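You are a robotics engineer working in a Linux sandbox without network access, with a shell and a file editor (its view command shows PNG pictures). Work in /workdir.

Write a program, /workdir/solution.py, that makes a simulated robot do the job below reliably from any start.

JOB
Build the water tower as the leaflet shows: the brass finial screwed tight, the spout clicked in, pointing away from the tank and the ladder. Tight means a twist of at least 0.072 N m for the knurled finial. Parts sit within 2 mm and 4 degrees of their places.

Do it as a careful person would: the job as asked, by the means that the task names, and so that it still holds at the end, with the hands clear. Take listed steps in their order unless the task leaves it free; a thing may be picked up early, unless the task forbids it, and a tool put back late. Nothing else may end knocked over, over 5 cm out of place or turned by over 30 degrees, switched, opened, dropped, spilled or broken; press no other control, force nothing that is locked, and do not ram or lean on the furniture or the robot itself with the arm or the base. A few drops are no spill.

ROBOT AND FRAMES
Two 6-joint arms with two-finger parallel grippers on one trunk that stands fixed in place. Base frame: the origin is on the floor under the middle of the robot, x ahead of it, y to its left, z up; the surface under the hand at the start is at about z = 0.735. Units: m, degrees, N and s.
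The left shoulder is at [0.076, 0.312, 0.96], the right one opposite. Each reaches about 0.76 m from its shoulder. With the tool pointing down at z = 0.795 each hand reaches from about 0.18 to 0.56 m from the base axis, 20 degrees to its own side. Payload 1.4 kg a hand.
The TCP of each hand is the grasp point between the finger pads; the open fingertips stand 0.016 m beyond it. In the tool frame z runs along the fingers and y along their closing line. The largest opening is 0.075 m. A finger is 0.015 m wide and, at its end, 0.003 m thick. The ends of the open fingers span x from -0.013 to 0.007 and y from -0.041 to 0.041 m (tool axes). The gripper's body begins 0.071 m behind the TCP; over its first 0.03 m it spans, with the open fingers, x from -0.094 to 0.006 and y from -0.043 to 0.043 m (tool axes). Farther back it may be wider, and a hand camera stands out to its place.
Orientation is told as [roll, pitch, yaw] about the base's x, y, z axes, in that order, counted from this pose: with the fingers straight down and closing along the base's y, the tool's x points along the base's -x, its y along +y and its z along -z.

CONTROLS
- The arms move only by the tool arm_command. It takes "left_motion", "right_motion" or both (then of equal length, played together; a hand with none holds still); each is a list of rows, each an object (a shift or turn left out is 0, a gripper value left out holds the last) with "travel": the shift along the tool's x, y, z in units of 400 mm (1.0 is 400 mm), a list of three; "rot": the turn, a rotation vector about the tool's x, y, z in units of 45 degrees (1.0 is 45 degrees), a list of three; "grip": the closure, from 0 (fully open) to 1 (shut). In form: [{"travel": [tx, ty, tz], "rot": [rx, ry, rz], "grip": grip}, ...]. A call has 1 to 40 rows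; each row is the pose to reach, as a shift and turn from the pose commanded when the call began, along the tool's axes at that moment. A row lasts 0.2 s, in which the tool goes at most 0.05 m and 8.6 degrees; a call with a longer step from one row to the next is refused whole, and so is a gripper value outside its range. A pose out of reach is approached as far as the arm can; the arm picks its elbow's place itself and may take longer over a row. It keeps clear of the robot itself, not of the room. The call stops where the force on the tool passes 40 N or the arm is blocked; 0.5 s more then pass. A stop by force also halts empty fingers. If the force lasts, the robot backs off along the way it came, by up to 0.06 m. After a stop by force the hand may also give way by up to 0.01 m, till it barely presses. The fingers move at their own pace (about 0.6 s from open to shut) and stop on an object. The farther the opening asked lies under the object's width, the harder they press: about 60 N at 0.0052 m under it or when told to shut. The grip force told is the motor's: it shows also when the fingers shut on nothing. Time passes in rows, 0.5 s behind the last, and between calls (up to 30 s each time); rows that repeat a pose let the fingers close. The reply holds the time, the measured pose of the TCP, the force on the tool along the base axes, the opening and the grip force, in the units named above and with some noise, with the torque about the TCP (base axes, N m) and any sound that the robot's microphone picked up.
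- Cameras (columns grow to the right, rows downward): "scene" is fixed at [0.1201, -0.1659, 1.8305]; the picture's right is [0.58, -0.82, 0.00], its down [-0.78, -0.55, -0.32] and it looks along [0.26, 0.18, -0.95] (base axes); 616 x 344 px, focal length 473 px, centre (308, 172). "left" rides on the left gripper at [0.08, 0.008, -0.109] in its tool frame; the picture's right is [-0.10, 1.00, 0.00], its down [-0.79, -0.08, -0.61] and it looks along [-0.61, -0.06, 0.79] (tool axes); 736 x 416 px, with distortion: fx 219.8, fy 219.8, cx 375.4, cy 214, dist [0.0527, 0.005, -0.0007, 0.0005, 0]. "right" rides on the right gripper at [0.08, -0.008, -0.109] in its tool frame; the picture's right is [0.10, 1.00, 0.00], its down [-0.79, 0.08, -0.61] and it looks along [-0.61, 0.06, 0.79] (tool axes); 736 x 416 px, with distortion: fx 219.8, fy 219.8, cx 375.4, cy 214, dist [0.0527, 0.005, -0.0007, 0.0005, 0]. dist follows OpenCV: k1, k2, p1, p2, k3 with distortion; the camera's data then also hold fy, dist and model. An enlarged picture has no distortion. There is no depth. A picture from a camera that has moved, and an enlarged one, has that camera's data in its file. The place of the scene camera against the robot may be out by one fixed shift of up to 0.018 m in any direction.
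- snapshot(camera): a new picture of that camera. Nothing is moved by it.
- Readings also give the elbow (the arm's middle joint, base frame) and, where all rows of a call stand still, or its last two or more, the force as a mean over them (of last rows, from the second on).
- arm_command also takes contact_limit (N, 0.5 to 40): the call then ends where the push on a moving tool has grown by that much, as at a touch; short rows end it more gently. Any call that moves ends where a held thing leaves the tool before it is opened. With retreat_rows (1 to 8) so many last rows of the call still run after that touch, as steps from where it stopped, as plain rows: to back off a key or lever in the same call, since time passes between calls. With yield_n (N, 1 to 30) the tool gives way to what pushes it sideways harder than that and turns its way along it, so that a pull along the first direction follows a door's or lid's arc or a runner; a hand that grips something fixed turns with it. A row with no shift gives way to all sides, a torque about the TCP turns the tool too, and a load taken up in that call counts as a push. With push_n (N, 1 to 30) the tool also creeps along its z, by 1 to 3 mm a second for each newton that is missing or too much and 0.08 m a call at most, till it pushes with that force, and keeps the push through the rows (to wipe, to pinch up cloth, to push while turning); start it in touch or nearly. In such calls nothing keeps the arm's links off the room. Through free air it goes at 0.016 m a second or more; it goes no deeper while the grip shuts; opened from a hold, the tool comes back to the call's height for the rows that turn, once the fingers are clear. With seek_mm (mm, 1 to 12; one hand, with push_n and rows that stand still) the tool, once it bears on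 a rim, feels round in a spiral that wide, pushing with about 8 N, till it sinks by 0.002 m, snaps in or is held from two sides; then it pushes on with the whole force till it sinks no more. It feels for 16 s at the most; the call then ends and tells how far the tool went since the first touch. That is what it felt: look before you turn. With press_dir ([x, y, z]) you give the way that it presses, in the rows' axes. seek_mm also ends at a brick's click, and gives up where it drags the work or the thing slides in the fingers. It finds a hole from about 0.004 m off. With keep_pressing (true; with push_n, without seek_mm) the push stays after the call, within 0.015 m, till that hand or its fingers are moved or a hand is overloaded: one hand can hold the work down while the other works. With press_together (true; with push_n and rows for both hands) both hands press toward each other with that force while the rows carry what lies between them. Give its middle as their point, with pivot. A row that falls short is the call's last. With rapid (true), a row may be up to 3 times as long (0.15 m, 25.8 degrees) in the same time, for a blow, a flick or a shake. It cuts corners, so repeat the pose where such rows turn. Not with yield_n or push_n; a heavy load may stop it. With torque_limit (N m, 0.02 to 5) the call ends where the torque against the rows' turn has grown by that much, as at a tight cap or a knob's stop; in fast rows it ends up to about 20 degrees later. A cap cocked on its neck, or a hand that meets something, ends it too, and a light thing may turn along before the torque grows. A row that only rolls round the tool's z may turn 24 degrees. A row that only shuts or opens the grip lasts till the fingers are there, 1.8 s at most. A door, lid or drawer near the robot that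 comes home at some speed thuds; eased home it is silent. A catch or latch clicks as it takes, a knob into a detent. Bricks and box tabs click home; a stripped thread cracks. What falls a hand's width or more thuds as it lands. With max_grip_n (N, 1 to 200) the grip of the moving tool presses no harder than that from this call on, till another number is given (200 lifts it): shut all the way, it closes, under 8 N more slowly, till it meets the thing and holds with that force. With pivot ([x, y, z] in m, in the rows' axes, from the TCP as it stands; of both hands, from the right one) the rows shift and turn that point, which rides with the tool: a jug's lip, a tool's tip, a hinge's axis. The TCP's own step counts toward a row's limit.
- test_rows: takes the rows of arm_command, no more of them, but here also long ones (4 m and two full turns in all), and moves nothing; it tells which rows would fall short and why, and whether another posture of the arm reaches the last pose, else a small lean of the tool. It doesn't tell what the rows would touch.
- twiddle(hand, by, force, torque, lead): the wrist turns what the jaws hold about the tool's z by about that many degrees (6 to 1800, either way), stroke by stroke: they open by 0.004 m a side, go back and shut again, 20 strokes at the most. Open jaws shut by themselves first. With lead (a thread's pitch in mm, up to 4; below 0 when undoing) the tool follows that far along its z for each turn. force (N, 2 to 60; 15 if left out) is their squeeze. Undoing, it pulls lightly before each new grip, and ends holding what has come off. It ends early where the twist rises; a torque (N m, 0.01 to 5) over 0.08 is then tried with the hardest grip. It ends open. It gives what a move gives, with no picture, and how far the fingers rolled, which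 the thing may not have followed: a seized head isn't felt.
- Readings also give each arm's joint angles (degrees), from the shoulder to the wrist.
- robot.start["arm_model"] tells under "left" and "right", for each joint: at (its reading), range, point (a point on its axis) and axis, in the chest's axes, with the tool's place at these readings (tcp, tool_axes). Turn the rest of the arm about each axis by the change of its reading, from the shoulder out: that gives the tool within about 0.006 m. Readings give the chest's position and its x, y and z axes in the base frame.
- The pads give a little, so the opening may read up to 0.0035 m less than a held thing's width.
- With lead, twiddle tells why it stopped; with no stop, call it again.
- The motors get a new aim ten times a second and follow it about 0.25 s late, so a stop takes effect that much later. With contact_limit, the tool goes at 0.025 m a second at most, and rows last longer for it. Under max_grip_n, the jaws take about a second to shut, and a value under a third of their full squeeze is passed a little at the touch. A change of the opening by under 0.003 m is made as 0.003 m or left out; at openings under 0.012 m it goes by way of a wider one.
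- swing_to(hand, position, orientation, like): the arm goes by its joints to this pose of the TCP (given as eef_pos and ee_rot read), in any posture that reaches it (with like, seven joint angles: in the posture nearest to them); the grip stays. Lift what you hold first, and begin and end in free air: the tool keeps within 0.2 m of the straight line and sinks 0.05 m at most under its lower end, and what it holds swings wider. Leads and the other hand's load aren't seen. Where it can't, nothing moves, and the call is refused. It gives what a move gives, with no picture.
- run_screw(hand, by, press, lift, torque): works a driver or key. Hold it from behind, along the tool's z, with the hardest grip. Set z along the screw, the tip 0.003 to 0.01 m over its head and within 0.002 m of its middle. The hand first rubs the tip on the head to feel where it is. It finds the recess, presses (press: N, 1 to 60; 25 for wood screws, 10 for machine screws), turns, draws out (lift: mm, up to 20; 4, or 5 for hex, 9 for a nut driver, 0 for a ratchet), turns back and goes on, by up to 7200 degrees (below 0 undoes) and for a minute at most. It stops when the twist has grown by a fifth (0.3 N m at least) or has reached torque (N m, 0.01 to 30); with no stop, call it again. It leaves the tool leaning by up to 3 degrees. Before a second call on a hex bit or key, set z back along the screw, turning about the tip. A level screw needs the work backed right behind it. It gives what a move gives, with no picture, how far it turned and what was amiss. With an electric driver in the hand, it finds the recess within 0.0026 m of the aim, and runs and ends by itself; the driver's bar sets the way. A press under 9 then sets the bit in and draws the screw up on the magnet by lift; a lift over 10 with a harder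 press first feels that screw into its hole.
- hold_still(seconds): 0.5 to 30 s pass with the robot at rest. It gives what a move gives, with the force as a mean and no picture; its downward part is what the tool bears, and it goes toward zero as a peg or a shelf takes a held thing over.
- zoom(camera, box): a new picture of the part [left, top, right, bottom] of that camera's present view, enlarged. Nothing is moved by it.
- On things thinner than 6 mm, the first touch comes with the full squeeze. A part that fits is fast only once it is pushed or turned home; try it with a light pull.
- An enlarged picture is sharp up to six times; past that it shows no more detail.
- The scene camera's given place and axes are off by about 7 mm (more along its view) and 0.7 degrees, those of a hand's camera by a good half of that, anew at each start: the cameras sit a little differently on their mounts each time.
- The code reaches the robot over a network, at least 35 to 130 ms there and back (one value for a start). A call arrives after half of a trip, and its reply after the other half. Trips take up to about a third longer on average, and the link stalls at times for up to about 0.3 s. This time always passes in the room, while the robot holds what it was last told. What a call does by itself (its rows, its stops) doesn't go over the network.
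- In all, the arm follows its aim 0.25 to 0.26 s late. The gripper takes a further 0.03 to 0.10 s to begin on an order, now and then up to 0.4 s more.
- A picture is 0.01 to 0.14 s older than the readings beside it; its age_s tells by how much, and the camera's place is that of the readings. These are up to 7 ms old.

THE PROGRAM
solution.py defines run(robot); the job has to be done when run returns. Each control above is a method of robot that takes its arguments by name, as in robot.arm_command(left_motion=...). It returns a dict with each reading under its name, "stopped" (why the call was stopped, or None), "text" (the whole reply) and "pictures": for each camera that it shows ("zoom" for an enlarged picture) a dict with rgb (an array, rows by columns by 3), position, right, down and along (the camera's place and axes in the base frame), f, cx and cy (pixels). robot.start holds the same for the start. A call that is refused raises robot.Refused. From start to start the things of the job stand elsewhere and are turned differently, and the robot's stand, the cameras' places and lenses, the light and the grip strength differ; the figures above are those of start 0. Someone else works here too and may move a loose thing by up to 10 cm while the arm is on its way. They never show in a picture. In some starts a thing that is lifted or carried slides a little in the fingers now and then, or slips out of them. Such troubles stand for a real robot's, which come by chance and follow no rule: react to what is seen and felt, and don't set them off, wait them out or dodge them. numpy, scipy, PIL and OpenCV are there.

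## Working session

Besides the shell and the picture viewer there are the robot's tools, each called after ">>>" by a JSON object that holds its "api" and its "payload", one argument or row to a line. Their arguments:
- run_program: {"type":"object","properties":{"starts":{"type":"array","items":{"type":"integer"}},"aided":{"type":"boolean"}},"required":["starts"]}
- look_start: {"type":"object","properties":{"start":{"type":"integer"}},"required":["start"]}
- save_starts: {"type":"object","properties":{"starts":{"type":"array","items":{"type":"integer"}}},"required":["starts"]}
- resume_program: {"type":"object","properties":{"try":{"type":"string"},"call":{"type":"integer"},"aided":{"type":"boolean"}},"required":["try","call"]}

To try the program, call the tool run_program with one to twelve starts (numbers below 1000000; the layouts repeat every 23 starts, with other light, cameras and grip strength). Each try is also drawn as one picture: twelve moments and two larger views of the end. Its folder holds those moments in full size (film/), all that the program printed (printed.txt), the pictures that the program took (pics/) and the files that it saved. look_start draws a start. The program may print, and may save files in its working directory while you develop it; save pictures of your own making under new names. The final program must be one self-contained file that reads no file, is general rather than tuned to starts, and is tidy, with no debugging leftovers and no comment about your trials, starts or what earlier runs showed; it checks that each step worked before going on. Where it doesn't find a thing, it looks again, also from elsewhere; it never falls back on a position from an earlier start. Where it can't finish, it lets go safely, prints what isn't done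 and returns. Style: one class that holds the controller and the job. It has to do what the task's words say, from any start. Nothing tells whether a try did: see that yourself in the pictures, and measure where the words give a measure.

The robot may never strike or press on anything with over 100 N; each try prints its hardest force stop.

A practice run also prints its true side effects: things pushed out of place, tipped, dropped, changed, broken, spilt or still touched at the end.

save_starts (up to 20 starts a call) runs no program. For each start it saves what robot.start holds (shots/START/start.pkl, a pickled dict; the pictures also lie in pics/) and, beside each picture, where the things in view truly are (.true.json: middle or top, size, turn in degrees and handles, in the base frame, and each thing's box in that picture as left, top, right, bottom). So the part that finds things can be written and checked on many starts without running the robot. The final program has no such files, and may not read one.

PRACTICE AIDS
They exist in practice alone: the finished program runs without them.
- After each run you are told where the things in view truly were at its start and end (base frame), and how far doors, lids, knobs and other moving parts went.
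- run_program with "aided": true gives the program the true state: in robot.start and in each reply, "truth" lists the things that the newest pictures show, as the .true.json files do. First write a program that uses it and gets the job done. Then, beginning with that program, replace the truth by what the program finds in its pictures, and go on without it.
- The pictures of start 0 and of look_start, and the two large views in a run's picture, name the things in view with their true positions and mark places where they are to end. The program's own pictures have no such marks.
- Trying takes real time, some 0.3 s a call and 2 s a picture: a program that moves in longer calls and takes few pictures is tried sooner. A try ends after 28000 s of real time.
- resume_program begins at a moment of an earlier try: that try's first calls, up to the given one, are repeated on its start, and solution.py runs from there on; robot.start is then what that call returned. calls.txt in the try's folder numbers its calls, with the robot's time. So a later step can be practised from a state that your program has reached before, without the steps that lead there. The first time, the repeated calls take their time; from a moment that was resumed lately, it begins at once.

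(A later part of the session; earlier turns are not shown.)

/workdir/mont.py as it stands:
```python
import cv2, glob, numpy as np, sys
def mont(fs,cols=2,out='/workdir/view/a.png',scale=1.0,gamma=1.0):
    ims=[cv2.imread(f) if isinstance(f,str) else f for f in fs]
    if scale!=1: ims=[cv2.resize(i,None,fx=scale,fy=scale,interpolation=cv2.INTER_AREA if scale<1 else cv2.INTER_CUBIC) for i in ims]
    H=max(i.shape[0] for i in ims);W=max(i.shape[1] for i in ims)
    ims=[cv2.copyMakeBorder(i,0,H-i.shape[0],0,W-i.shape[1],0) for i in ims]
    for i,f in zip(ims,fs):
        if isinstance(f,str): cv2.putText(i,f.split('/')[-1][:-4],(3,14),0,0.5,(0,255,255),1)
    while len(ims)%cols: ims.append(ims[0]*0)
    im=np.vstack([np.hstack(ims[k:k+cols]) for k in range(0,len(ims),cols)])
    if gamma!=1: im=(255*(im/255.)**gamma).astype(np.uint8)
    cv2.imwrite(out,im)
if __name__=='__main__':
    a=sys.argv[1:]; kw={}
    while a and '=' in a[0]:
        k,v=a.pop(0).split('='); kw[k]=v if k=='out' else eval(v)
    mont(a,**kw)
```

```bash
cd /workdir && D=runs/023_start12; python3 mont.py cols=2 $D/fits/0693*refit* $D/fits/0697*hold* $D/fits/0702*hold* $D/fits/0705*hold* $D/fits/0720*refit* $D/fits/0739*hold*; awk -F'[][]' '$2>=746 && $2<=829' $D/log.txt | sed 's/ sd .*//; s/ w13.3//' | grep -v "fit register" | cut -c1-130 | head -90
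```

```text
[746]   fit check_hold 0.65/205 [-0.1 -0.5  0.4  0.1 -0.2 -0.1]
[747]   fit measure 0.66/319 [-0.8 -0.6 -0.6  0.4 -0.  -0. ]
[748] trim r n1 lag [-0.7  0.8 -2.5  0.2  0.1 -0. ] F [-0.5 -1.2 -1.6] part (-1.0,-57.7,16.8;t0.3,y-0.2)
[749] trim r n1 lag [-0.   1.1 -2.4  0.3  0.1 -0.1] F [ 0.2 -0.5 -1.4] part (0.3,-58.3,18.5;t0.2,y-0.1)
[750] trim r n1 lag [ 0.3  1.  -1.6  0.4  0.1 -0.3] F [ 0.8 -0.1 -2.3] part (0.3,-58.7,19.6;t0.2,y-0.2)
[751] trim r n1 lag [ 0.9  0.9 -0.8  0.5 -0.  -0.1] F [-1.2  0.1 -0.3] part (0.7,-59.1,20.1;t0.2,y0.0)
[752]   fit check_hold 0.70/205 [ 0.7  0.6  0.5 -0.4 -0.2 -0.2]
[753]   fit measure 0.62/317 [-0.8 -0.6 -0.5  0.3 -0.   0. ]
[754] trim r n1 lag [ 0.2  1.2 -0.6  0.5 -0.  -0.1] F [ 2.  -0.4 -0.6] part (-0.7,-58.6,19.3;t0.1,y0.1)
[755] trim r n1 lag [-0.2  1.2 -0.7  0.4 -0.1 -0.1] F [ 1.3 -0.5 -0.3] part (-0.7,-58.9,19.0;t0.1,y-0.0)
[756] trim r n1 lag [-0.6  1.3 -0.8  0.4 -0.1 -0.1] F [ 1.3 -0.3 -0.5] part (-0.8,-58.9,18.9;t0.1,y-0.0)
[757] trim r n1 lag [-0.4  1.6 -0.5  0.4 -0.2 -0.1] F [-2.2 -0.7  0.1] part (-0.2,-58.7,19.3;t0.1,y0.0)
[758] bear r n24 lag [ 1.3  3.8  6.4  2.2 -0.5  0.2] F [-1.8 -0.8  4.9] part (0.0,-56.1,13.1;t1.4,y0.1)
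[759] lower r n4 lag [-0.1  1.8 -1.6  0.7  0.   0.2] F [ 0.7 -1.3 -1.9] part (-1.9,-58.9,17.5;t0.4,y0.2)
[760]   fit check_hold 0.72/205 [ 0.8  0.6  0.4 -0.3 -0.1 -0.1]
[761]   fit measure 0.63/319 [-0.8 -0.5 -0.4  0.3 -0.  -0. ]
[762] trim r n1 lag [-0.6  1.3 -1.3  0.5  0.2 -0. ] F [ 3.6 -0.5 -1.3] part (-0.9,-59.6,19.1;t0.3,y-0.2)
[763] trim r n1 lag [-1.   1.2 -1.3  0.4  0.4 -0.1] F [-1.1 -0.9 -0.9] part (-0.8,-59.3,19.0;t0.3,y-0.1)
[764] trim r n1 lag [-0.9  1.  -1.8  0.4  0.2 -0.2] F [ 3.  -0.2 -1.2] part (-0.2,-59.4,18.6;t0.2,y-0.2)
[765] trim r n1 lag [-0.9  0.8 -1.8  0.3  0.1 -0.4] F [ 0.2 -0.2 -1.6] part (-0.2,-59.4,18.8;t0.2,y-0.2)
[766]   fit check_hold 0.72/205 [ 0.8  0.5  0.4 -0.3 -0.1 -0.1]
[767]   fit measure 0.61/319 [-0.8 -0.6 -0.3  0.2 -0.  -0. ]
[768] trim r n1 lag [ 1.3  0.1 -0.1  0.1 -0.2 -0.2] F [-3.3  0.6  1.1] part (2.2,-59.8,20.6;t0.4,y0.2)
[769] trim r n1 lag [ 1.6 -0.4 -0.3 -0.1 -0.1 -0. ] F [-0.5  0.9  1.8] part (0.8,-59.8,19.4;t0.2,y0.2)
[770] trim r n1 lag [ 0.8  0.2 -0.9 -0.2  0.2  0.2] F [0.8 0.2 0.9] part (-0.8,-58.9,18.6;t0.3,y0.3)
[771] trim r n1 lag [-0.8  0.2 -2.8 -0.1  0.1  0. ] F [ 2.3  0.  -1.9] part (-2.0,-58.9,17.0;t0.1,y-0.0)
[772] bear r n25 lag [ 2.2  3.5  5.7  2.6 -0.5  0.2] F [ 3.5 -2.9  4.5] part (1.0,-56.2,12.5;t1.8,y0.1)
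[773] lower r n4 lag [ 0.6  1.7 -1.6  0.7 -0.2  0.3] F [ 2.8 -1.  -3.1] part (-1.0,-59.0,17.5;t0.1,y0.3)
[774]   fit check_hold 0.73/205 [ 0.8  0.6  0.4 -0.2 -0.1 -0.1]
[775]   fit measure 0.63/319 [-0.8 -0.7 -0.3  0.1 -0.  -0. ]
[776] trim r n1 lag [-0.1  1.4 -1.4  0.5 -0.2  0.4] F [ 1.2 -0.9 -1.9] part (-0.9,-59.5,19.0;t0.2,y0.1)
[777] trim r n1 lag [ 0.2  0.7 -1.8  0.4 -0.2  0.2] F [ 2.3 -0.5  0.2] part (-0.1,-60.0,18.6;t0.2,y-0.1)
[778] trim r n1 lag [ 0.3  0.2 -2.1  0.3 -0.3  0.1] F [ 1.9 -0.4 -0.3] part (-0.1,-60.0,18.6;t0.2,y-0.1)
[779] trim r n1 lag [-0.7 -0.1 -2.2  0.1 -0.1  0.1] F [ 4.  -0.6 -1.7] part (-1.3,-59.8,18.7;t0.2,y-0.1)
[780] bear r n27 lag [ 1.8  1.   1.1  0.4 -0.4 -0.2] F [ 3.1 -0.5  1.1] part (0.3,-59.7,7.6;t0.4,y-0.2)
[781] has_sunk r n1 lag [ 0.1  0.  -0.1  0.1 -0.  -0. ] F [-1.2  0.5  1.5] part (0.3,-59.7,7.5;t0.3,y-0.2)
[782]   fit check_hold 0.69/195 [ 0.8  0.6  0.2 -0.2 -0.1 -0.1]
[783] lower r n1 lag [ 0.3  0.6  1.   0.2 -0.   0.1] F [ 0.4 -1.5  2.6] part (1.1,-58.5,7.5;t0.4,y-0.1)
[784] set_jaws r n1 lag [-0.1  0.6  0.3  0.2  0.1  0.1] F [-1.2  0.1  1.2] w21.1 tcp [  0.7 -60.6  40.2]
[785] release r n4 lag [ 0.1  1.2 -3.1  0.   0.3 -0.2] F [-0.6  0.  -2.7] w21.1 tcp [  1.1 -64.6  51.9]
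[786] release r n4 lag [-0.   0.7 -3.2  0.1  0.2 -0.2] F [-0.5  1.4 -1.8] w21.1 tcp [  0.9 -75.2  80.1]
[788]   fit refit 0.55/550 [ 0.5 -0.1 -0.   0.2 -0.   0.8]
[789]   fit look 0.67/374 [-0.2 -0.6 -2.3  0.4 -0.3  0.2]
[790]   fit identify 0.70/225 [ 1.2 -0.4  2.  -0.3  0.3 -0. ]
[790]   fit identify 0.71/225 [ 1.2 -0.5 -3.7 -0.3  0.3 -0.1]
[790] PLAN ladder right take az-90/t-40 (0.9,-59.7,10.0;t0.5,y-0.0) w14 1.3s
[791] travel l n30 lag [ 0.   0.9 -0.3  0.2  0.   0.4] F [ 0.9  0.5 -0.1] w74.9 tcp [-214.1  578.1  253.9]
[792] set_jaws r n1 lag [ 0.8  0.8 -2.2  0.1  0.1 -0.2] F [ 1.3  0.3 -1.4] w34.3 tcp [  1.7 -73.9  83.2]
[793] travel r n14 lag [ 0.2  1.4  0.4  0.2  0.2 -0.2] F [-0.6 -0.1  1.6] w34.3 tcp [  1.6 -86.2 115.5]
[795]   fit look 0.65/797 [-1.  -0.9  1.9  0.   0.1 -0.2]
[795]   fit refit 0.77/214 [-1.2  0.1  3.6  0.2 -0.1 -3.7]
[796] trim r n2 lag [-0.8  0.4 -3.  -0.2  0.   0.3] F [ 3.7 -0.7 -0.4] w34.3 tcp [ -2.3 -86.7 111.6]
[797] trim r n1 lag [-1.1  0.  -3.4 -0.4  0.2  0.2] F [ 3.4 -0.2 -2. ] w34.3 tcp [ -2.2 -86.6 113.6]
[798] pick r n9 lag [ 0.  -0.8 -0.9 -0.1 -0.4  0.2] F [-0.7  0.2  1.6] w34.3 tcp [ -0.7 -67.9  61.5]
[799] pick r n4 lag [ 0.7 -0.4 -1.3 -0.1 -0.3  0.3] F [ 0.3 -0.3  0.9] w34.3 tcp [  0.3 -62.4  47.9]
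[800]   fit look 0.62/420 [ 0.6  2.7  0.9  0.   0.3 -1.3]
[800]   fit refit 0.59/237 [-0.1  0.1 -0.8 -0.3 -0.3  4.5]
[801] trim r n1 lag [ 0.5  0.5 -0.4  0.1 -0.2 -0.3] F [-5.  -0.4  2.4] w34.3 tcp [ -0.4 -61.4  48.3]
[802] trim r n1 lag [ 1.  -0.2 -1.3  0.3 -0.3 -0.1] F [-2.9  0.5  1.5] w34.3 tcp [  0.2 -62.4  46.9]
[803] set_jaws r n4 lag [ 0.8  0.3 -1.2  0.4 -0.1 -0.1] F [-1.1  0.1  2.3] tcp [  0.  -61.9  47. ]
[804] set_jaws l n1 lag [-0.2  0.6 -0.2  0.1  0.   0.2] F [ 0.4 -0.2 -0.4] w74.9 tcp [-214.3  578.1  253.9]
[805] travel l n30 lag [ 0.1 -0.3  0.5  0.3  0.  -0.3] F [-0.4  2.3  1.6] w74.9 tcp [-108.3   -5.6   68.9]
[806]   fit look 0.76/433 [-0.2  0.3 -0.7 -0.2 -0.3 -0.1]
[808] lower r n2 lag [ 0.3  0.4 -3.1  0.4 -0.2 -0.1] F [ 2.4 -0.8 -2.6] part (-0.5,-59.0,16.0;t0.3,y0.6)
[809]   fit check_hold 0.61/190 [ 0.  -0.7 -4.9 -0.  -0.4  0.2]
[810]   fit measure 0.62/294 [ 0.2  0.2 -0.2  0.2  0.   0. ]
[811] trim r n3 lag [-0.3  0.5 -2.4  0.4 -0.   0.3] F [ 1.1 -0.9 -2.8] part (-0.9,-58.9,18.9;t0.1,y0.5)
[812] trim r n1 lag [-0.3  0.8 -2.   0.4 -0.1  0.3] F [ 3.8 -0.3 -2. ] part (-0.4,-58.8,19.4;t0.1,y0.1)
[813] trim r n1 lag [-0.6  1.  -1.8  0.3 -0.1  0.3] F [ 3.3 -1.5 -1.6] part (-0.5,-58.8,19.4;t0.1,y0.1)
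[814] trim r n1 lag [-0.3 -0.1 -2.   0.3 -0.1  0.2] F [-0.7  0.7 -0.1] part (-0.0,-59.9,19.0;t0.1,y-0.1)
[815]   fit check_hold 0.65/198 [-0.3 -0.2  0.2 -0.2 -0.4  0.2]
[816]   fit measure 0.61/319 [ 0.2  0.3 -0.   0.1  0.   0. ]
[817] trim r n1 lag [-0.7  0.3 -1.7  0.1 -0.1  0.2] F [-0.1  0.1  0.1] part (-0.7,-58.7,19.4;t0.2,y0.1)
[818] trim r n1 lag [-0.9  0.4 -1.4 -0.  -0.3  0.2] F [-1.9 -0.4  0.7] part (-0.5,-58.9,19.3;t0.2,y-0.0)
[819] trim r n1 lag [-1.   0.6 -1.2 -0.2 -0.3  0.2] F [-1.8 -0.4  0.4] part (-0.5,-58.9,19.3;t0.2,y-0.0)
[820] trim r n1 lag [ 0.4  0.  -0.9 -0.1 -0.3  0.2] F [-3.5  1.5  1.2] part (1.1,-59.5,19.5;t0.0,y0.0)
[821] bear r n27 lag [ 0.8  2.8  1.5  1.5 -0.2  0.3] F [ 4.  -1.2 -0.7] part (-0.7,-57.4,8.2;t0.7,y0.3)
[822] has_sunk r n1 lag [ 0.3  0.3 -0.1  0.1 -0.1  0. ] F [-0.6 -1.   0.7] part (-0.5,-57.1,8.1;t0.8,y0.3)
[823]   fit check_hold 0.64/198 [-0.2 -0.3  0.1 -0.1 -0.3  0.2]
[824] lower r n2 lag [ 0.4  0.5  1.   0.1 -0.1  0. ] F [-3.   0.2  4.1] part (-0.6,-56.9,7.5;t0.8,y0.3)
[825] set_jaws r n1 lag [ 0.6  0.2  0.7  0.4 -0.1  0. ] F [-4.   0.4  2.6] w21.1 tcp [ -0.4 -60.4  46.1]
[826] release r n4 lag [-0.2  1.2 -2.9  0.3  0.3 -0.2] F [-0.9  0.1 -1. ] w21.1 tcp [ -0.9 -64.2  57.5]
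[827] release r n4 lag [-0.6  1.  -2.7  0.4  0.2 -0.2] F [ 0.7  0.  -2.6] w21.1 tcp [ -1.1 -75.   85.8]
[829]   fit refit 0.67/569 [-0.7  0.5 -0.  -0.1 -1.3 -0.3]
[829] PLAN spout left take az58/t-35 (-139.5,161.1,7.4;t90.1,y-26.9) w4 1.1s
```

View /workdir/view/a.png

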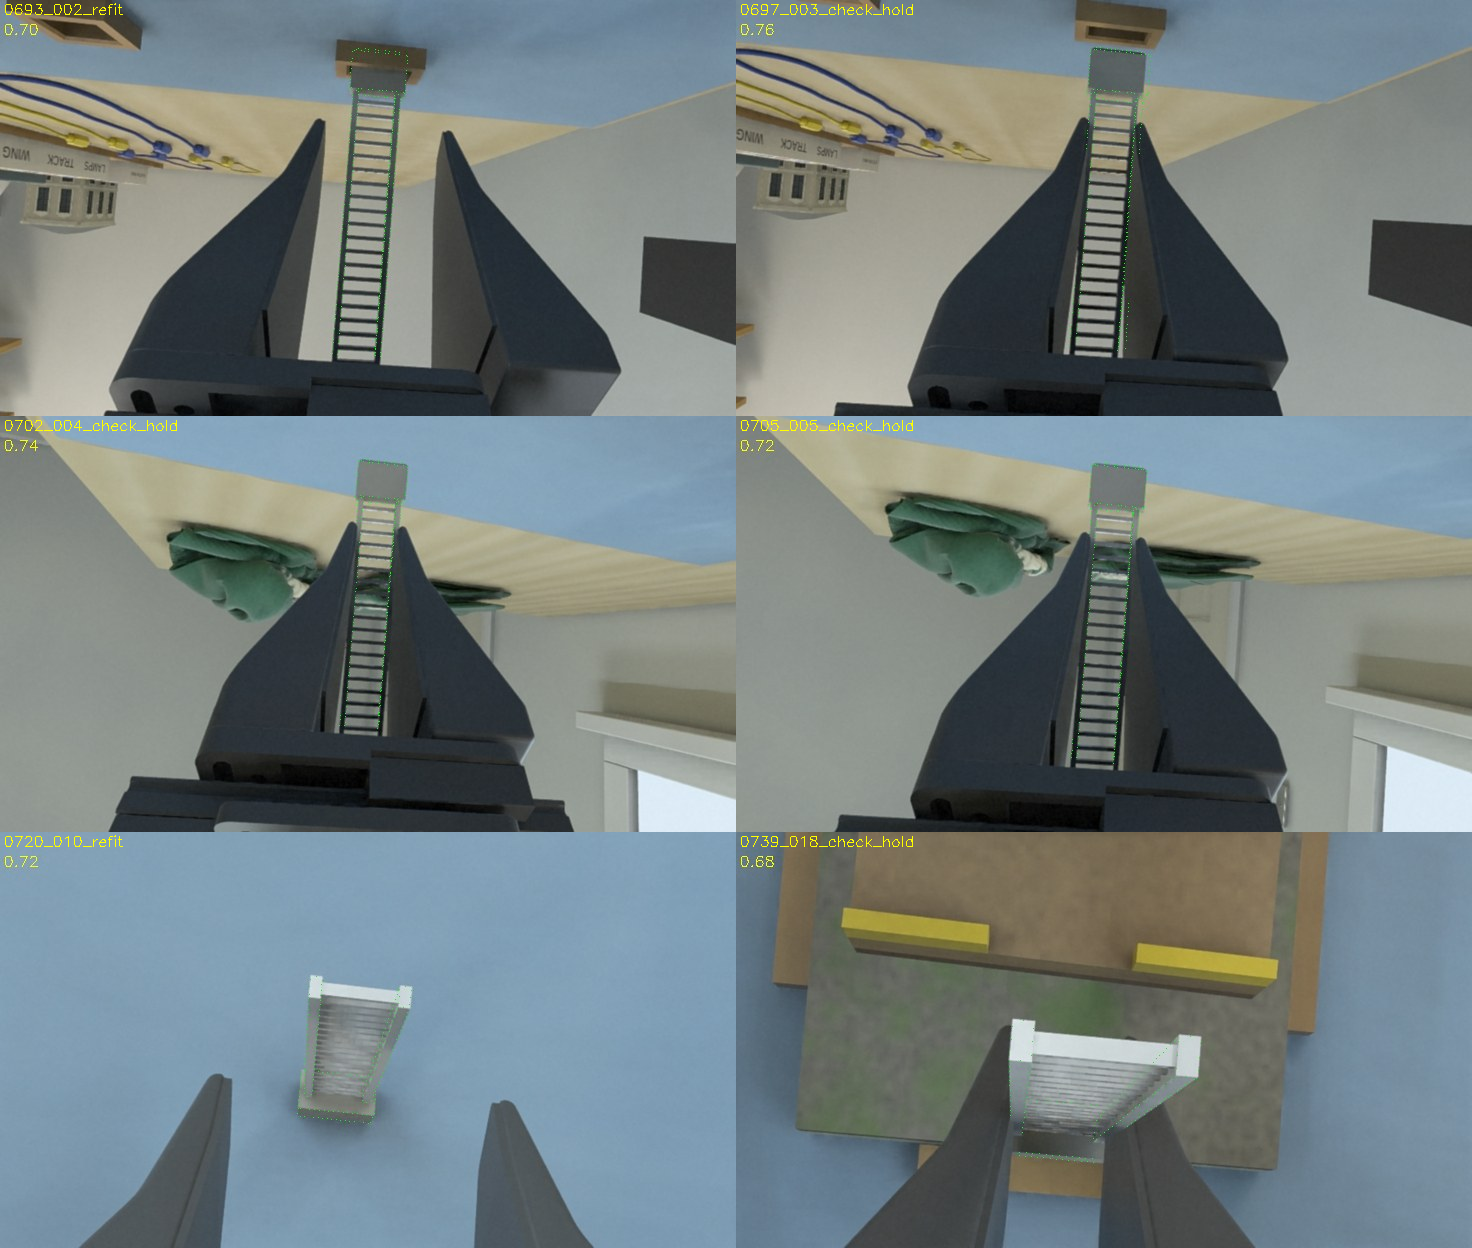

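```bash
cd /workdir && D=runs/023_start12; awk -F'[][]' '$2>=830 && $2<=1004' $D/log.txt | sed 's/ sd .*//' | grep -v -E "trim" | cut -c1-135 | awk '!/fit register/ || $4<"0.7"' | head -150
```

```text
[830] travel r n24 lag [ 1.4  0.2 -2.7  0.4 -0.3 -0.4] F [ 0.8  0.1 -1.4] w21.1 tcp [-209.2 -341.3  253.7]
[831] set_jaws l n1 lag [ 0.1 -0.5  0.4  0.  -0.1  0. ] F [ 0.4 -0.2 -0.4] w14.8 tcp [-108.1   -8.2   68.6]
[832] travel l n25 lag [ 0.2 -0.6 -0.8  0.2 -0.5 -0.3] F [-2.9  1.   1.2] w14.8 tcp [-107.5  210.5   61.4]
[834]   fit look 0.80/717 [ 0.3 -0.1 -0.5  0.   0.2  0.3]
[834]   fit refit 0.82/313 [ 0.2 -0.5  1.3  0.4  0.8  0.1]
[836] pick l n4 lag [ 0.2  1.4  0.1  0.2 -0.3  0.2] F [-1.4  0.2  2.1] w14.8 tcp [-112.3  204.3   33.9]
[837] pick l n4 lag [ 1.   0.9 -0.1  0.3 -0.4  0.2] F [0.2 0.2 1.6] w14.8 tcp [-114.2  200.1   20.4]
[838]   fit look 0.86/258 [-0.7 -1.9 -0.3  0.1 -0.  -0.2]
[838]   fit refit 0.85/313 [-0.1  0.2  0.2  0.1  0.1 -0.1]
[840] set_jaws l n4 lag [ 0.6 -0.5  0.3  0.1 -0.1  0.4] F [0.1 0.5 0.6] w2.7 tcp [-115.3  198.2   20.3]
[841] pick l n5 lag [-0.1 -0.4 -0.7  0.1 -0.   0.4] F [-0.9 -0.1 -2.9] w2.7 part (-140.3,159.8,23.5;t90.3,y-19.3)
[842]   fit look 0.87/291 [ 0.2 -0.1  0.7  0.1 -0.  -0.1]
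[842]   fit check_hold 0.86/266 [-0.1  0.4  0.5  0.1 -0.2  0.1]
[843] pick l n5 lag [-0.4 -1.1 -0.9 -0.2  0.1  0.4] F [-1.  -0.1 -1.9] w2.7 part (-134.3,167.7,56.9;t90.6,y-6.2)
[843] PLAN spout left put az-90/t55 (-55.0,215.0,0.0;t0.0,y90.0) w4 1.1s
[844] travel l n32 lag [-0.5  0.9 -1.9  0.4  0.4  0.4] F [ 2.5 -0.1 -1.5] w2.7 part (-55.8,232.5,45.1;t0.5,y90.4)
[846]   fit look 0.76/873 [1.7 1.  1.4 0.1 0.1 0.1]
[846]   fit check_hold 0.78/265 [ 0.1 -0.6 -0.3 -2.3  0.4  0.4]
[847] set_jaws r n1 lag [ 0.2  0.2 -1.5  0.1 -0.2 -0.2] F [ 1.5 -2.   1.4] w74.9 tcp [-210.  -341.3  254.1]
[848] travel r n25 lag [-2.7 -1.2 -1.1 -0.1  0.   0.4] F [-0.4 -1.1  1.1] w74.9 tcp [-155.9  164.4  136.1]
[849]   fit look 0.76/449 [-1.6 -1.  -0.8  0.1 -0.1 -0. ]
[850] set_down l n5 lag [-0.4 -0.9  1.7 -0.3 -0.2 -0.1] F [-0.3  1.4  2.3] w2.7 part (-55.2,213.9,17.7;t0.4,y89.9)
[851] lower l n2 lag [-0.1 -1.5  2.4 -0.3 -0.3 -0.2] F [0.1 0.5 2.7] w2.7 part (-54.9,213.3,13.4;t0.4,y89.8)
[852]   fit check_hold 0.75/259 [ 0.2 -1.1 -0.3 -2.2  0.6  0.2]
[853]   fit measure 0.83/226 [ 0.1  0.8 -0.2 -0.1  0.   0. ]
[858]   fit check_hold 0.76/263 [-0.  -0.6  0.2  0.3  0.7  0.4]
[859]   fit measure 0.76/229 [-0.   0.5 -0.1 -0.3 -0.   0. ]
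[864] bear l n30 lag [ 1.  -1.7  1.4 -1.  -0.3 -0.4] F [ 3.5  0.5 -1.7] w2.7 part (-55.7,215.3,0.4;t0.3,y89.9)
[865] has_sunk l n1 lag [ 0.7  0.2  0.2 -0.1 -0.3  0.1] F [ 2.  -0.9 -0.7] w2.7 part (-54.7,215.4,0.5;t0.4,y90.0)
[866]   fit check_hold 0.65/265 [-0.2 -1.9 -0.1 -0.2  0.8  0.3]
[867] lower l n2 lag [ 1.1  0.4  1.2 -0.1 -0.4  0.2] F [-0.4  0.6  3.8] w2.7 part (-54.2,215.6,-0.4;t0.4,y90.1)
[868] set_jaws l n1 lag [ 1.   0.6  1.3 -0.1 -0.3  0.2] F [-2.6 -1.   0.9] w12.9 tcp [-54.7 228.7  45.6]
[869] release l n4 lag [ 0.1  0.4 -1.6 -0.   0.3  0.4] F [-0.5 -0.2 -1.5] w12.9 tcp [-54.5 235.7  57.4]
[870] release l n4 lag [ 0.1  0.2 -0.9 -0.2  0.1  0.3] F [ 3.3 -0.5 -0.4] w12.9 tcp [-54.6 248.9  84.8]
[872]   fit refit 0.72/573 [ 0.5 -0.5  0.2 -0.3  0.4  2.1]
[872] PLAN spout left take az2/t50 (-54.7,214.9,0.1;t0.5,y92.1) w12 0.2s
[873] travel r n25 lag [-0.4 -1.3 -2.5 -0.2  0.3 -0.3] F [ 1.8 -1.7  1.3] w74.9 tcp [-211.1 -342.7  253.9]
[874] set_jaws l n1 lag [ 0.3 -0.5  0.3 -0.1 -0.  -0.1] F [-2.9 -0.5  0.2] w32.0 tcp [-54.9 246.7  85.9]
[875] travel l n23 lag [-0.5 -0.3  0.5 -0.   0.3 -0.6] F [-0.2  1.9  1.7] w32.0 tcp [-84.6 214.   67.1]
[877]   fit look 0.82/887 [ 0.1 -0.4  0.3 -0.  -0.2 -0.1]
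[877]   fit refit 0.72/263 [ 0.4 -0.5  0.1 -0.2  0.1  2. ]
[879] pick l n4 lag [-0.2  1.   1.3 -0.3 -0.2  0.4] F [-2.2  0.7  3.1] w32.0 tcp [-71.7 215.5  40.6]
[880] pick l n4 lag [ 0.1  0.9  0.5 -0.4 -0.1  0.5] F [-1.4  1.   2. ] w32.0 tcp [-65.1 215.5  27.2]
[881]   fit look 0.92/443 [ 1.   1.1 -0.2 -0.  -0.   0.3]
[881]   fit refit 0.65/246 [ 1.1 -0.  -0.2  0.2 -0.1  0. ]
[884] set_jaws l n4 lag [ 0.2 -0.4  1.1 -0.4 -0.2  0.2] F [-0.7 -0.8  0.4] w11.3 tcp [-64.7 214.9  24.9]
[885] pick l n4 lag [ 0.2 -0.3 -0.4 -0.4 -0.2  0.2] F [ 0.3  1.  -3.5] w11.3 part (-54.7,215.4,13.6;t0.1,y91.7)
[886]   fit look 0.93/446 [-0.  -0.3  0.9 -0.   0.  -0. ]
[886]   fit check_hold 0.74/195 [ 0.7  0.3  1.  -0.6  0.2 -1.3]
[887] pick l n5 lag [ 0.2 -1.6 -0.  -0.4 -0.2 -0.1] F [ 2.5 -1.8 -2.3] w11.3 part (-68.7,213.6,46.7;t0.3,y91.4)
[887] PLAN spout left put az-90/t50 (0.4,43.5,72.9;t0.0,y0.2) w12 0.0s
[888] travel l n21 lag [ 1.7  0.   2.5 -0.1 -0.6  0.6] F [-5.7  0.6  0.1] w11.3 part (2.4,58.3,121.9;t0.6,y0.8)
[890]   fit look 0.70/629 [ 3.   0.5  0.2  0.2  0.1 -0.6]
[890]   fit check_hold 0.76/202 [-0.1  0.8  0.   0.   0.5 -0.8]
[891] set_jaws r n1 lag [-0.7 -0.6 -1.8 -0.1  0.2 -0.2] F [ 0.8 -0.6  0.2] w74.9 tcp [-211.5 -342.4  253.9]
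[892] travel r n21 lag [-1.7  0.6 -0.5 -0.   0.2  0.3] F [-0.2  0.3  1. ] w74.9 tcp [-112.    50.4  151.1]
[893]   fit look 0.79/448 [-0.1 -0.5 -0.4  0.2  0.1  0. ]
[895] set_down l n5 lag [ 0.   1.3  0.7 -0.1 -0.2  0.1] F [-5.6  3.8 -0.1] w10.9 part (0.5,44.7,88.6;t0.2,y0.3)
[896] lower l n1 lag [ 0.2  1.3  2.5 -0.1 -0.1  0. ] F [-0.3  0.4  1.7] w10.9 part (0.7,44.8,86.5;t0.2,y0.2)
[897]   fit check_hold 0.72/159 [-0.2 -0.9 -0.2  0.4  0.5 -0.5]
[898]   fit measure 0.81/100 [-0.3  1.9  0.1 -0.2 -0.   0. ]
[903]   fit check_hold 0.71/157 [ 0.2 -1.3 -0.   0.3  0.4 -0.5]
[904]   fit measure 0.81/97 [-0.2  1.1  0.2 -0.4 -0.   0. ]
[908] bear l n28 lag [ 1.5 -1.3  4.3 -1.1 -0.7 -0.2] F [-5.   2.9 -0.4] w10.9 part (0.3,44.6,74.4;t0.3,y0.3)
[909] has_sunk l n1 lag [ 0.2 -0.1  0.7 -0.1 -0.1 -0. ] F [ 1.2 -1.  -0.6] w10.9 part (0.6,44.6,75.1;t0.5,y0.3)
[910]   fit check_hold 0.74/152 [ 0.2  0.   0.2 -0.3  0.5 -0.4]
[911] set_jaws l n4 lag [ 0.2 -0.1  0.8 -0.1 -0.1  0.1] F [ 0.7 -0.2 -1.3] w10.9 part (0.6,44.6,75.2;t0.5,y0.4)
[912] bear l n8 lag [ 2.5 -4.6  8.7 -2.  -1.1 -0.6] F [-3.9  2.3  4.1] w10.9 part (-0.2,43.5,72.4;t0.4,y0.2)
[913] bear l n8 lag [ 5.9 -8.8 16.  -3.6 -1.7 -1.1] F [-3.5  2.7  8.3] w10.9 part (-0.5,44.2,70.7;t0.7,y0.1)
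[914] bear l n8 lag [  8.7 -13.8  23.4  -5.4  -2.8  -1.6] F [-3.8  5.3 14. ] w10.9 part (-1.1,44.2,69.3;t0.8,y0.2)
[915] bear l n8 lag [ 11.7 -18.5  29.6  -7.   -3.7  -2.2] F [ 0.3  3.  18.5] w10.9 part (-1.9,44.6,66.9;t1.0,y0.1)
[916] bear l n7 lag [ 14.7 -24.1  36.4  -8.7  -4.4  -2.8] F [-2.5  4.8 21.4] w10.9 part (-3.0,44.4,65.3;t1.3,y-0.1)
[917] bear l n18 lag [-0.7 -0.8  0.2 -0.7  0.  -0.2] F [ 5.7 -1.7 -0.6] w10.9 part (-0.3,42.3,73.1;t0.7,y0.1)
[918] lower l n2 lag [-0.9 -0.8  1.3 -0.7  0.1 -0.2] F [ 5.3 -1.1  0.1] w10.9 part (-0.4,42.5,72.7;t0.7,y0.1)
[919] set_jaws l n1 lag [-0.8  0.1  0.6 -0.6  0.2 -0.1] F [ 3.4 -2.2 -0.2] w19.1 tcp [-0.2 53.9 96.7]
[920] release l n4 lag [ 0.4  0.2 -1.5 -0.1  0.   0.5] F [ 4.  -2.7  0. ] w19.1 tcp [  0.1  59.7 109.4]
[921] release l n4 lag [ 0.7  0.9 -1.5  0.1  0.2  0.3] F [-0.4 -0.5 -2.1] w19.1 tcp [  0.5  73.3 136.5]
[923]   fit refit 0.79/442 [ 0.6 -0.1 -0.  -0.2  0.1 -0.6]
[923] PLAN spout left take az-90/t60 (0.8,43.2,72.9;t0.2,y-0.4) w12 0.5s
[924] travel r n20 lag [-0.6  0.3 -1.4 -0.2 -0.1 -0.2] F [ 2.4 -1.1  1.3] w74.9 tcp [-211.4 -341.3  255. ]
[925] set_jaws l n1 lag [ 0.2  0.8 -1.3 -0.   0.2  0.2] F [ 4.5 -2.1 -1.4] w32.0 tcp [ -0.6  71.3 135.9]
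[926] travel l n9 lag [ 0.7  0.6  2.  -0.2  0.   0.3] F [-0.9  0.8  2.3] w32.0 tcp [  1.8  78.4 137.5]
[928]   fit look 0.79/789 [ 0.9  0.4 -0.2  0.  -0.  -0. ]
[928]   fit refit 0.74/193 [-0.5 -2.9 -0.3  0.3  0.4  0.1]
[930] pick l n4 lag [-1.   0.3  1.1 -0.3 -0.3 -0.3] F [-2.   1.3  1.1] w32.0 tcp [ -0.4  60.1 110.4]
[931] pick l n4 lag [-0.7  0.1  1.2 -0.2 -0.2 -0.4] F [-3.   1.4  0.2] w32.0 tcp [-0.2 52.5 98.5]
[932]   fit look 0.76/376 [-1.9 -2.9 -0.2  0.1  0.1 -0.1]
[932]   fit refit 0.70/191 [-0.1 -0.5  0.8 -0.3  0.1 -0.2]
[934] set_jaws l n4 lag [-0.2 -0.   1.6 -0.4 -0.2 -0.2] F [0.  0.6 1.3] w10.9 tcp [ 1.  52.  97.7]
[935] pick l n4 lag [ 1.5  0.7 -8.2  0.4 -0.6  0.3] F [  4.6  -6.  -10.2] w10.9 part (2.5,41.5,79.5;t0.9,y0.1)
[936]   fit look 0.67/337 [ 0.7  1.1  6.8  0.1 -0.3  0.5]
[936]   fit check_hold 0.67/159 [-0.2  2.7  0.3  0.9 -0.1 -0.3]
[937] pick l n6 lag [ -1.7   8.6 -16.1   3.2   2.1   1.7] F [ 0.4 -1.4 -7.1] w10.9 part (-1.5,68.5,102.0;t4.7,y1.6)
[937] PLAN spout left put az-90/t60 (0.4,43.5,72.9;t0.0,y0.2) w12 0.0s
[938] travel l n7 lag [ -3.    9.7 -16.5   3.6   2.3   2.1] F [ 4.8 -2.4 -6.5] w10.9 part (-3.9,73.1,101.5;t4.3,y2.3)
[940]   fit look 0.27/724 [-2.   4.4 -0.2 -0.5 -0.2  0.3]
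[940]   fit check_hold 0.60/181 [-0.2 -3.1  3.8 -7.9 -0.2  0.4]
[940] PLAN spout left put az-90/t52 (0.4,43.5,72.9;t0.0,y0.2) w12 0.0s
[941] travel l n7 lag [-2.4  5.8 -6.2  1.6  0.8  0.8] F [-1.4  0.5 -5.3] w10.9 part (-2.4,65.6,113.1;t1.8,y1.0)
[943]   fit look 0.35/671 [ 1.3 -3.9  1.8 -0.3  0.6  0.2]
[943]   fit check_hold 0.63/181 [ 0.  -0.3  0.   0.1  0.1  0. ]
[944] set_jaws r n1 lag [-0.8  0.4 -1.  -0.1 -0.1 -0.2] F [ 0.3 -0.4  0.6] w74.9 tcp [-211.8 -341.1  255. ]
[945] travel r n18 lag [-2.3  0.3  1.1  0.2  0.1  0.2] F [ 0.  -1.2 -0.7] w74.9 tcp [-107.3   12.2  211.1]
[946]   fit look 0.45/448 [ 1.1 -1.6 -1.   0.   0.1  0.2]
[947]   fit register 0.15/450 [ 0.2 -2.3 -0.7  0.6 -0.6  0.1]
[948] set_jaws r n1 lag [-1.6  0.3  0.7  0.1  0.1  0.2] F [-0.3 -0.5  0.1] w74.9 tcp [-107.3   12.3  211.1]
[949] travel r n7 lag [-1.3  0.5 -1.  -0.4  0.2  0.3] F [2.4 1.7 1.1] w74.9 tcp [-131.1   27.4  188. ]
[950]   fit look 0.50/445 [ 0.4 -0.7 -1.3  0.1  0.   0.1]
[951]   fit register 0.19/450 [-4.3 -3.2 -5.9  0.3 -0.1  0.1]
[952] set_jaws r n1 lag [-1.   0.3 -0.8 -0.3  0.1  0.2] F [2.  1.7 0.6] w74.9 tcp [-131.2   27.3  187.9]
[953] travel r n9 lag [ 0.2  0.5  0.9  0.5 -0.4 -0.5] F [1.9 1.4 1.2] w74.9 tcp [-99.1  -6.1 258. ]
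[954]   fit look 0.49/449 [ 2.2 -2.1 -1.7  0.1  0.1 -0. ]
[955]   fit register 0.14/450 [ 0.4  0.3 -0.2  0.1 -0.4 -0. ]
[956] set_jaws r n1 lag [-0.1  0.3  0.1  0.3 -0.3 -0.3] F [0.4 1.  0.9] w74.9 tcp [-99.3  -6.2 257.5]
[957] travel r n9 lag [-0.8 -0.8 -0.9 -0.3  0.2  0.3] F [1.5 0.9 0.5] w74.9 tcp [-165.2   20.   207.4]
[958]   fit look 0.51/444 [ 1.1 -0.7 -1.5  0.1  0.1  0.1]
[959]   fit register 0.19/450 [-4.3  0.5 -4.6 -0.1  0.2 -0.2]
[960] set_jaws r n1 lag [-0.6 -0.5 -0.5 -0.2  0.1  0.2] F [ 1.3 -0.1 -0.3] w74.9 tcp [-165.2   20.1  207.5]
[961] travel r n7 lag [-0.9  0.4  0.6  0.3  0.  -0.1] F [-0.1 -0.7  2.3] w74.9 tcp [-147.9   24.4  165.1]
[962]   fit look 0.48/445 [ 0.2 -1.7 -1.   0.1  0.   0.2]
[963]   fit register 0.17/450 [-0.9 -0.2 -1.5  0.4  0.   0.2]
[964] travel r n19 lag [ 0.6 -0.7 -1.3 -0.  -0.  -0.4] F [-1.3  2.1 -2.2] w74.9 tcp [-210.2 -342.3  255.2]
[965] set_down l n5 lag [-1.2 -2.   6.6 -1.   0.2 -0.4] F [2.1 0.5 0.3] w10.9 part (-0.8,40.9,94.7;t1.1,y-0.1)
[966] lower l n1 lag [-1.  -2.9  8.6 -1.4  0.2 -0.6] F [-0.5  1.5  2.4] w10.9 part (-0.6,39.9,92.8;t1.5,y-0.3)
[967]   fit register 0.40/404 [-0.4  7.8  7.3  0.4  0.1 -0.8]
[967]   fit check_hold 0.64/136 [ 0.2 -1.7  0.1  0.2  0.3  0.2]
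[972]   fit check_hold 0.79/112 [ 0.8 -2.5 -3.6  0.7  0.2 -0.4]
[977]   fit check_hold 0.70/138 [-0.2  7.9 -1.1 -0.4  0.8 -0.2]
[982] bear l n33 lag [ 2.2 -0.6  1.1 -0.8 -0.1 -0.3] F [ 5.5 -2.4 -2.5] w10.9 part (1.1,45.1,71.6;t0.4,y0.2)
[983] has_sunk l n1 lag [ 0.4 -0.1 -0.1 -0.  -0.   0. ] F [-3.1  2.6 -3.8] w10.9 part (1.5,45.1,71.5;t0.4,y0.2)
[984]   fit check_hold 0.70/146 [-0.1  0.4  0.   0.3  0.5 -0.1]
[985] set_jaws l n4 lag [ 0.4 -0.1 -0.1 -0.  -0.   0. ] F [-3.3  1.5 -3.3] w10.9 part (1.5,45.1,71.5;t0.4,y0.2)
[986] bear l n6 lag [ 3.3 -3.   5.9 -1.5 -0.5 -0.4] F [ 5.6 -0.9  0.3] w10.9 part (0.8,44.9,70.2;t0.5,y0.3)
[987] bear l n7 lag [ 5.8 -6.8 11.5 -2.8 -1.4 -0.7] F [-2.5  3.4  2.8] w10.9 part (0.5,45.6,67.3;t0.6,y0.5)
[988] bear l n7 lag [  8.2 -10.8  18.1  -4.2  -2.4  -1.3] F [-3.2  4.3  5. ] w10.9 part (-0.2,46.3,65.5;t0.7,y0.4)
[989] bear l n7 lag [ 11.  -15.4  24.6  -5.9  -3.4  -1.7] F [-0.1  4.2 12.1] w10.9 part (-0.5,46.4,63.9;t0.6,y0.5)
[990] bear l n7 lag [ 13.9 -20.5  31.   -7.4  -3.9  -2.3] F [ 1.5  5.  17.7] w10.9 part (-1.1,46.2,62.4;t0.9,y0.3)
[991] bear l n17 lag [-0.3  0.8 -2.   0.2  0.2  0.1] F [ 1.1  0.3 -3.8] w10.9 part (-0.0,44.4,70.8;t0.4,y0.3)
[992] lower l n2 lag [-0.3  0.6 -1.   0.1  0.2  0.1] F [ 5.7 -1.7 -2.5] w10.9 part (0.1,44.2,70.3;t0.3,y0.3)
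[993] set_jaws l n1 lag [ 0.7 -3.2  2.5 -1.1 -0.3 -0.4] F [ 0.5 -0.8 -2.4] w19.1 tcp [ 1.2 50.3 99.5]
[994] release l n3 lag [ 2.2 -4.5  4.2 -1.7 -1.  -0.6] F [ 0.6  0.4 -2.8] w19.1 tcp [  2.5  56.3 113.5]
[995] release l n4 lag [ 2.1 -4.4  3.5 -1.8 -0.9 -0.6] F [ 0.3 -0.6 -1.7] w19.1 tcp [  2.5  69.6 139.8]
[996]   fit refit 0.74/173 [ 0.1  0.9  0.4  0.4  0.7 -0.2]
[996] PLAN spout left take az-90/t60 (0.2,44.5,73.2;t0.8,y0.0) w12 0.5s
[997] set_jaws l n1 lag [ 1.6 -4.3  5.2 -1.6 -0.9 -0.9] F [ 3.2 -2.2  0. ] w32.0 tcp [ -0.   62.4 145.9]
[998] travel l n12 lag [ 1.2 -4.6  9.  -1.9 -1.2 -1.1] F [-0.7  0.7  1.2] w32.0 tcp [  2.5  73.8 144.8]
[1000]   fit look 0.32/817 [-0.3 -0.5 -0.8 -0.   0.2 -0.2]
[1000]   fit refit 0.58/226 [-1.7  2.4  2.3  0.7  2.6  1.1]
[1000] PLAN spout left take az-89/t59/l-3 (-2.3,47.3,75.4;t3.5,y1.1) w12 0.8s
[1001] set_jaws l n1 lag [ 0.7 -3.2  5.9 -1.3 -0.8 -0.8] F [-1.2  0.6  1.5] w32.0 tcp [  2.4  73.8 144.4]
```

```bash
cd /workdir && D=runs/023_start12; ls $D/pics | grep png | tr '\n' ' ' | cut -c1-2400; echo; ls $D/fits | awk -F_ '$1>=829 && $1<=932' | tr '\n' ' '
```

```text
1000_left.png 1001_zoom.png 1003_left.png 1004_zoom.png 1007_right.png 1008_zoom.png 1011_right.png 1012_zoom.png 1015_right.png 1016_zoom.png 1020_right.png 1021_zoom.png 1024_right.png 1025_zoom.png 1029_zoom.png 1034_zoom.png 1039_zoom.png 1046_zoom.png 1058_zoom.png 1061_left.png 1062_zoom.png 1065_left.png 1066_zoom.png 1067_left.png 1068_zoom.png 1069_zoom.png 1071_left.png 1072_zoom.png 1073_zoom.png 1074_zoom.png 1075_zoom.png 1078_left.png 1079_zoom.png 1080_zoom.png 1081_zoom.png 1084_right.png 1085_zoom.png 1086_zoom.png 1089_left.png 1090_zoom.png 1091_zoom.png 1092_zoom.png 1093_zoom.png 1095_left.png 1096_zoom.png 1097_zoom.png 1100_right.png 1101_zoom.png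 1104_left.png 1105_zoom.png 1106_zoom.png 1109_right.png 1110_zoom.png 1111_zoom.png 1115_left.png 1116_zoom.png 1117_zoom.png 1118_zoom.png 1119_zoom.png 1122_right.png 1123_zoom.png 1125_right.png 1126_zoom.png 1128_right.png 1129_zoom.png 1130_zoom.png 1133_left.png 1134_zoom.png 1135_zoom.png 1136_zoom.png 1137_zoom.png 1139_left.png 1140_zoom.png 1141_zoom.png 1144_right.png 1145_zoom.png 1148_left.png 1149_zoom.png 1150_zoom.png 1151_zoom.png 1152_zoom.png 1154_left.png 1155_zoom.png 1156_zoom.png 1159_right.png 1160_zoom.png 1164_left.png 1165_zoom.png 1166_zoom.png 1169_right.png 1170_zoom.png 1171_zoom.png 1174_left.png 1175_zoom.png 1176_zoom.png 1177_zoom.png 1178_zoom.png 1181_right.png 1182_zoom.png 1183_zoom.png 1185_right.png 1186_zoom.png 1188_right.png 1189_zoom.png 1190_zoom.png 1193_left.png 1194_zoom.png 1195_zoom.png 1196_zoom.png 1197_zoom.png 1199_left.png 1200_zoom.png 1201_zoom.png 1204_right.png 1205_zoom.png 1206_zoom.png 1209_left.png 1210_zoom.png 1212_zoom.png 1213_zoom.png 1214_zoom.png 1216_left.png 1217_zoom.png 1218_zoom.png 1221_right.png 1222_zoom.png 1225_left.png 1226_zoom.png 1229_left.png 1230_zoom.png 1233_left.png 1234_zoom.png 1237_left.png 1238_zoom.png 1242_zoom.png 1250_left.png 1251_zoom.png 1252_zoom.png 1254_left.png 1255_zoom.png 1257_left.png 1258_zoom.png 1260_left.png 1261_zoom.png 1263_left.png 1264_zoom.png 1265_zoom.png 1266_zoom.png 1270_right.png 1273_left.png 1274_zoom.png 1275_zoom.png 1276_zoom.png 1279_right.png 1281_right.png 1282_zoom.png 1285_left.png 1286_zoom.png 1287_zoom.png 1288_zoom.png 1291_right.png 1292_zoom.png 1294_right.png 1296_right.png 1297_zoom.png 1298_zoom.png 1299_zoom.png 1302_left.png 1303_zoom.png 1304_zoom

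0829_061_register.jpg 0829_062_refit.jpg 0829_063_refit.jpg 0834_064_refit.jpg 0838_065_refit.jpg 0842_066_check_hold.jpg 0846_067_check_hold.jpg 0852_068_register.jpg 0852_069_check_hold.jpg 0853_070_register.jpg 0853_071_measure.jpg 0858_072_register.jpg 0858_073_check_hold.jpg 0859_074_register.jpg 0859_075_measure.jpg 0866_076_check_hold.jpg 0871_077_register.jpg 0872_078_register.jpg 0872_079_refit.jpg 0872_080_refit.jpg 0877_081_refit.jpg 0881_082_refit.jpg 0886_083_check_hold.jpg 0890_084_check_hold.jpg 0894_085_register.jpg 0897_086_register.jpg 0897_087_check_hold.jpg 0898_088_register.jpg 0898_089_measure.jpg 0903_090_register.jpg 0903_091_check_hold.jpg 0904_092_register.jpg 0904_093_measure.jpg 0910_094_check_hold.jpg 0922_095_register.jpg 0923_096_register.jpg 0923_097_refit.jpg 0923_098_refit.jpg 0928_099_refit.jpg 0932_100_refit.jpg 
```

```bash
cd /workdir && D=runs/023_start12; python3 mont.py cols=2 $D/fits/0838_065* $D/fits/0853_071* $D/fits/0872_079* $D/fits/0881_082* $D/fits/0923_097* $D/fits/0923_098*  $D/fits/0829_062* $D/fits/0829_063*
```

```text
(no output)
```

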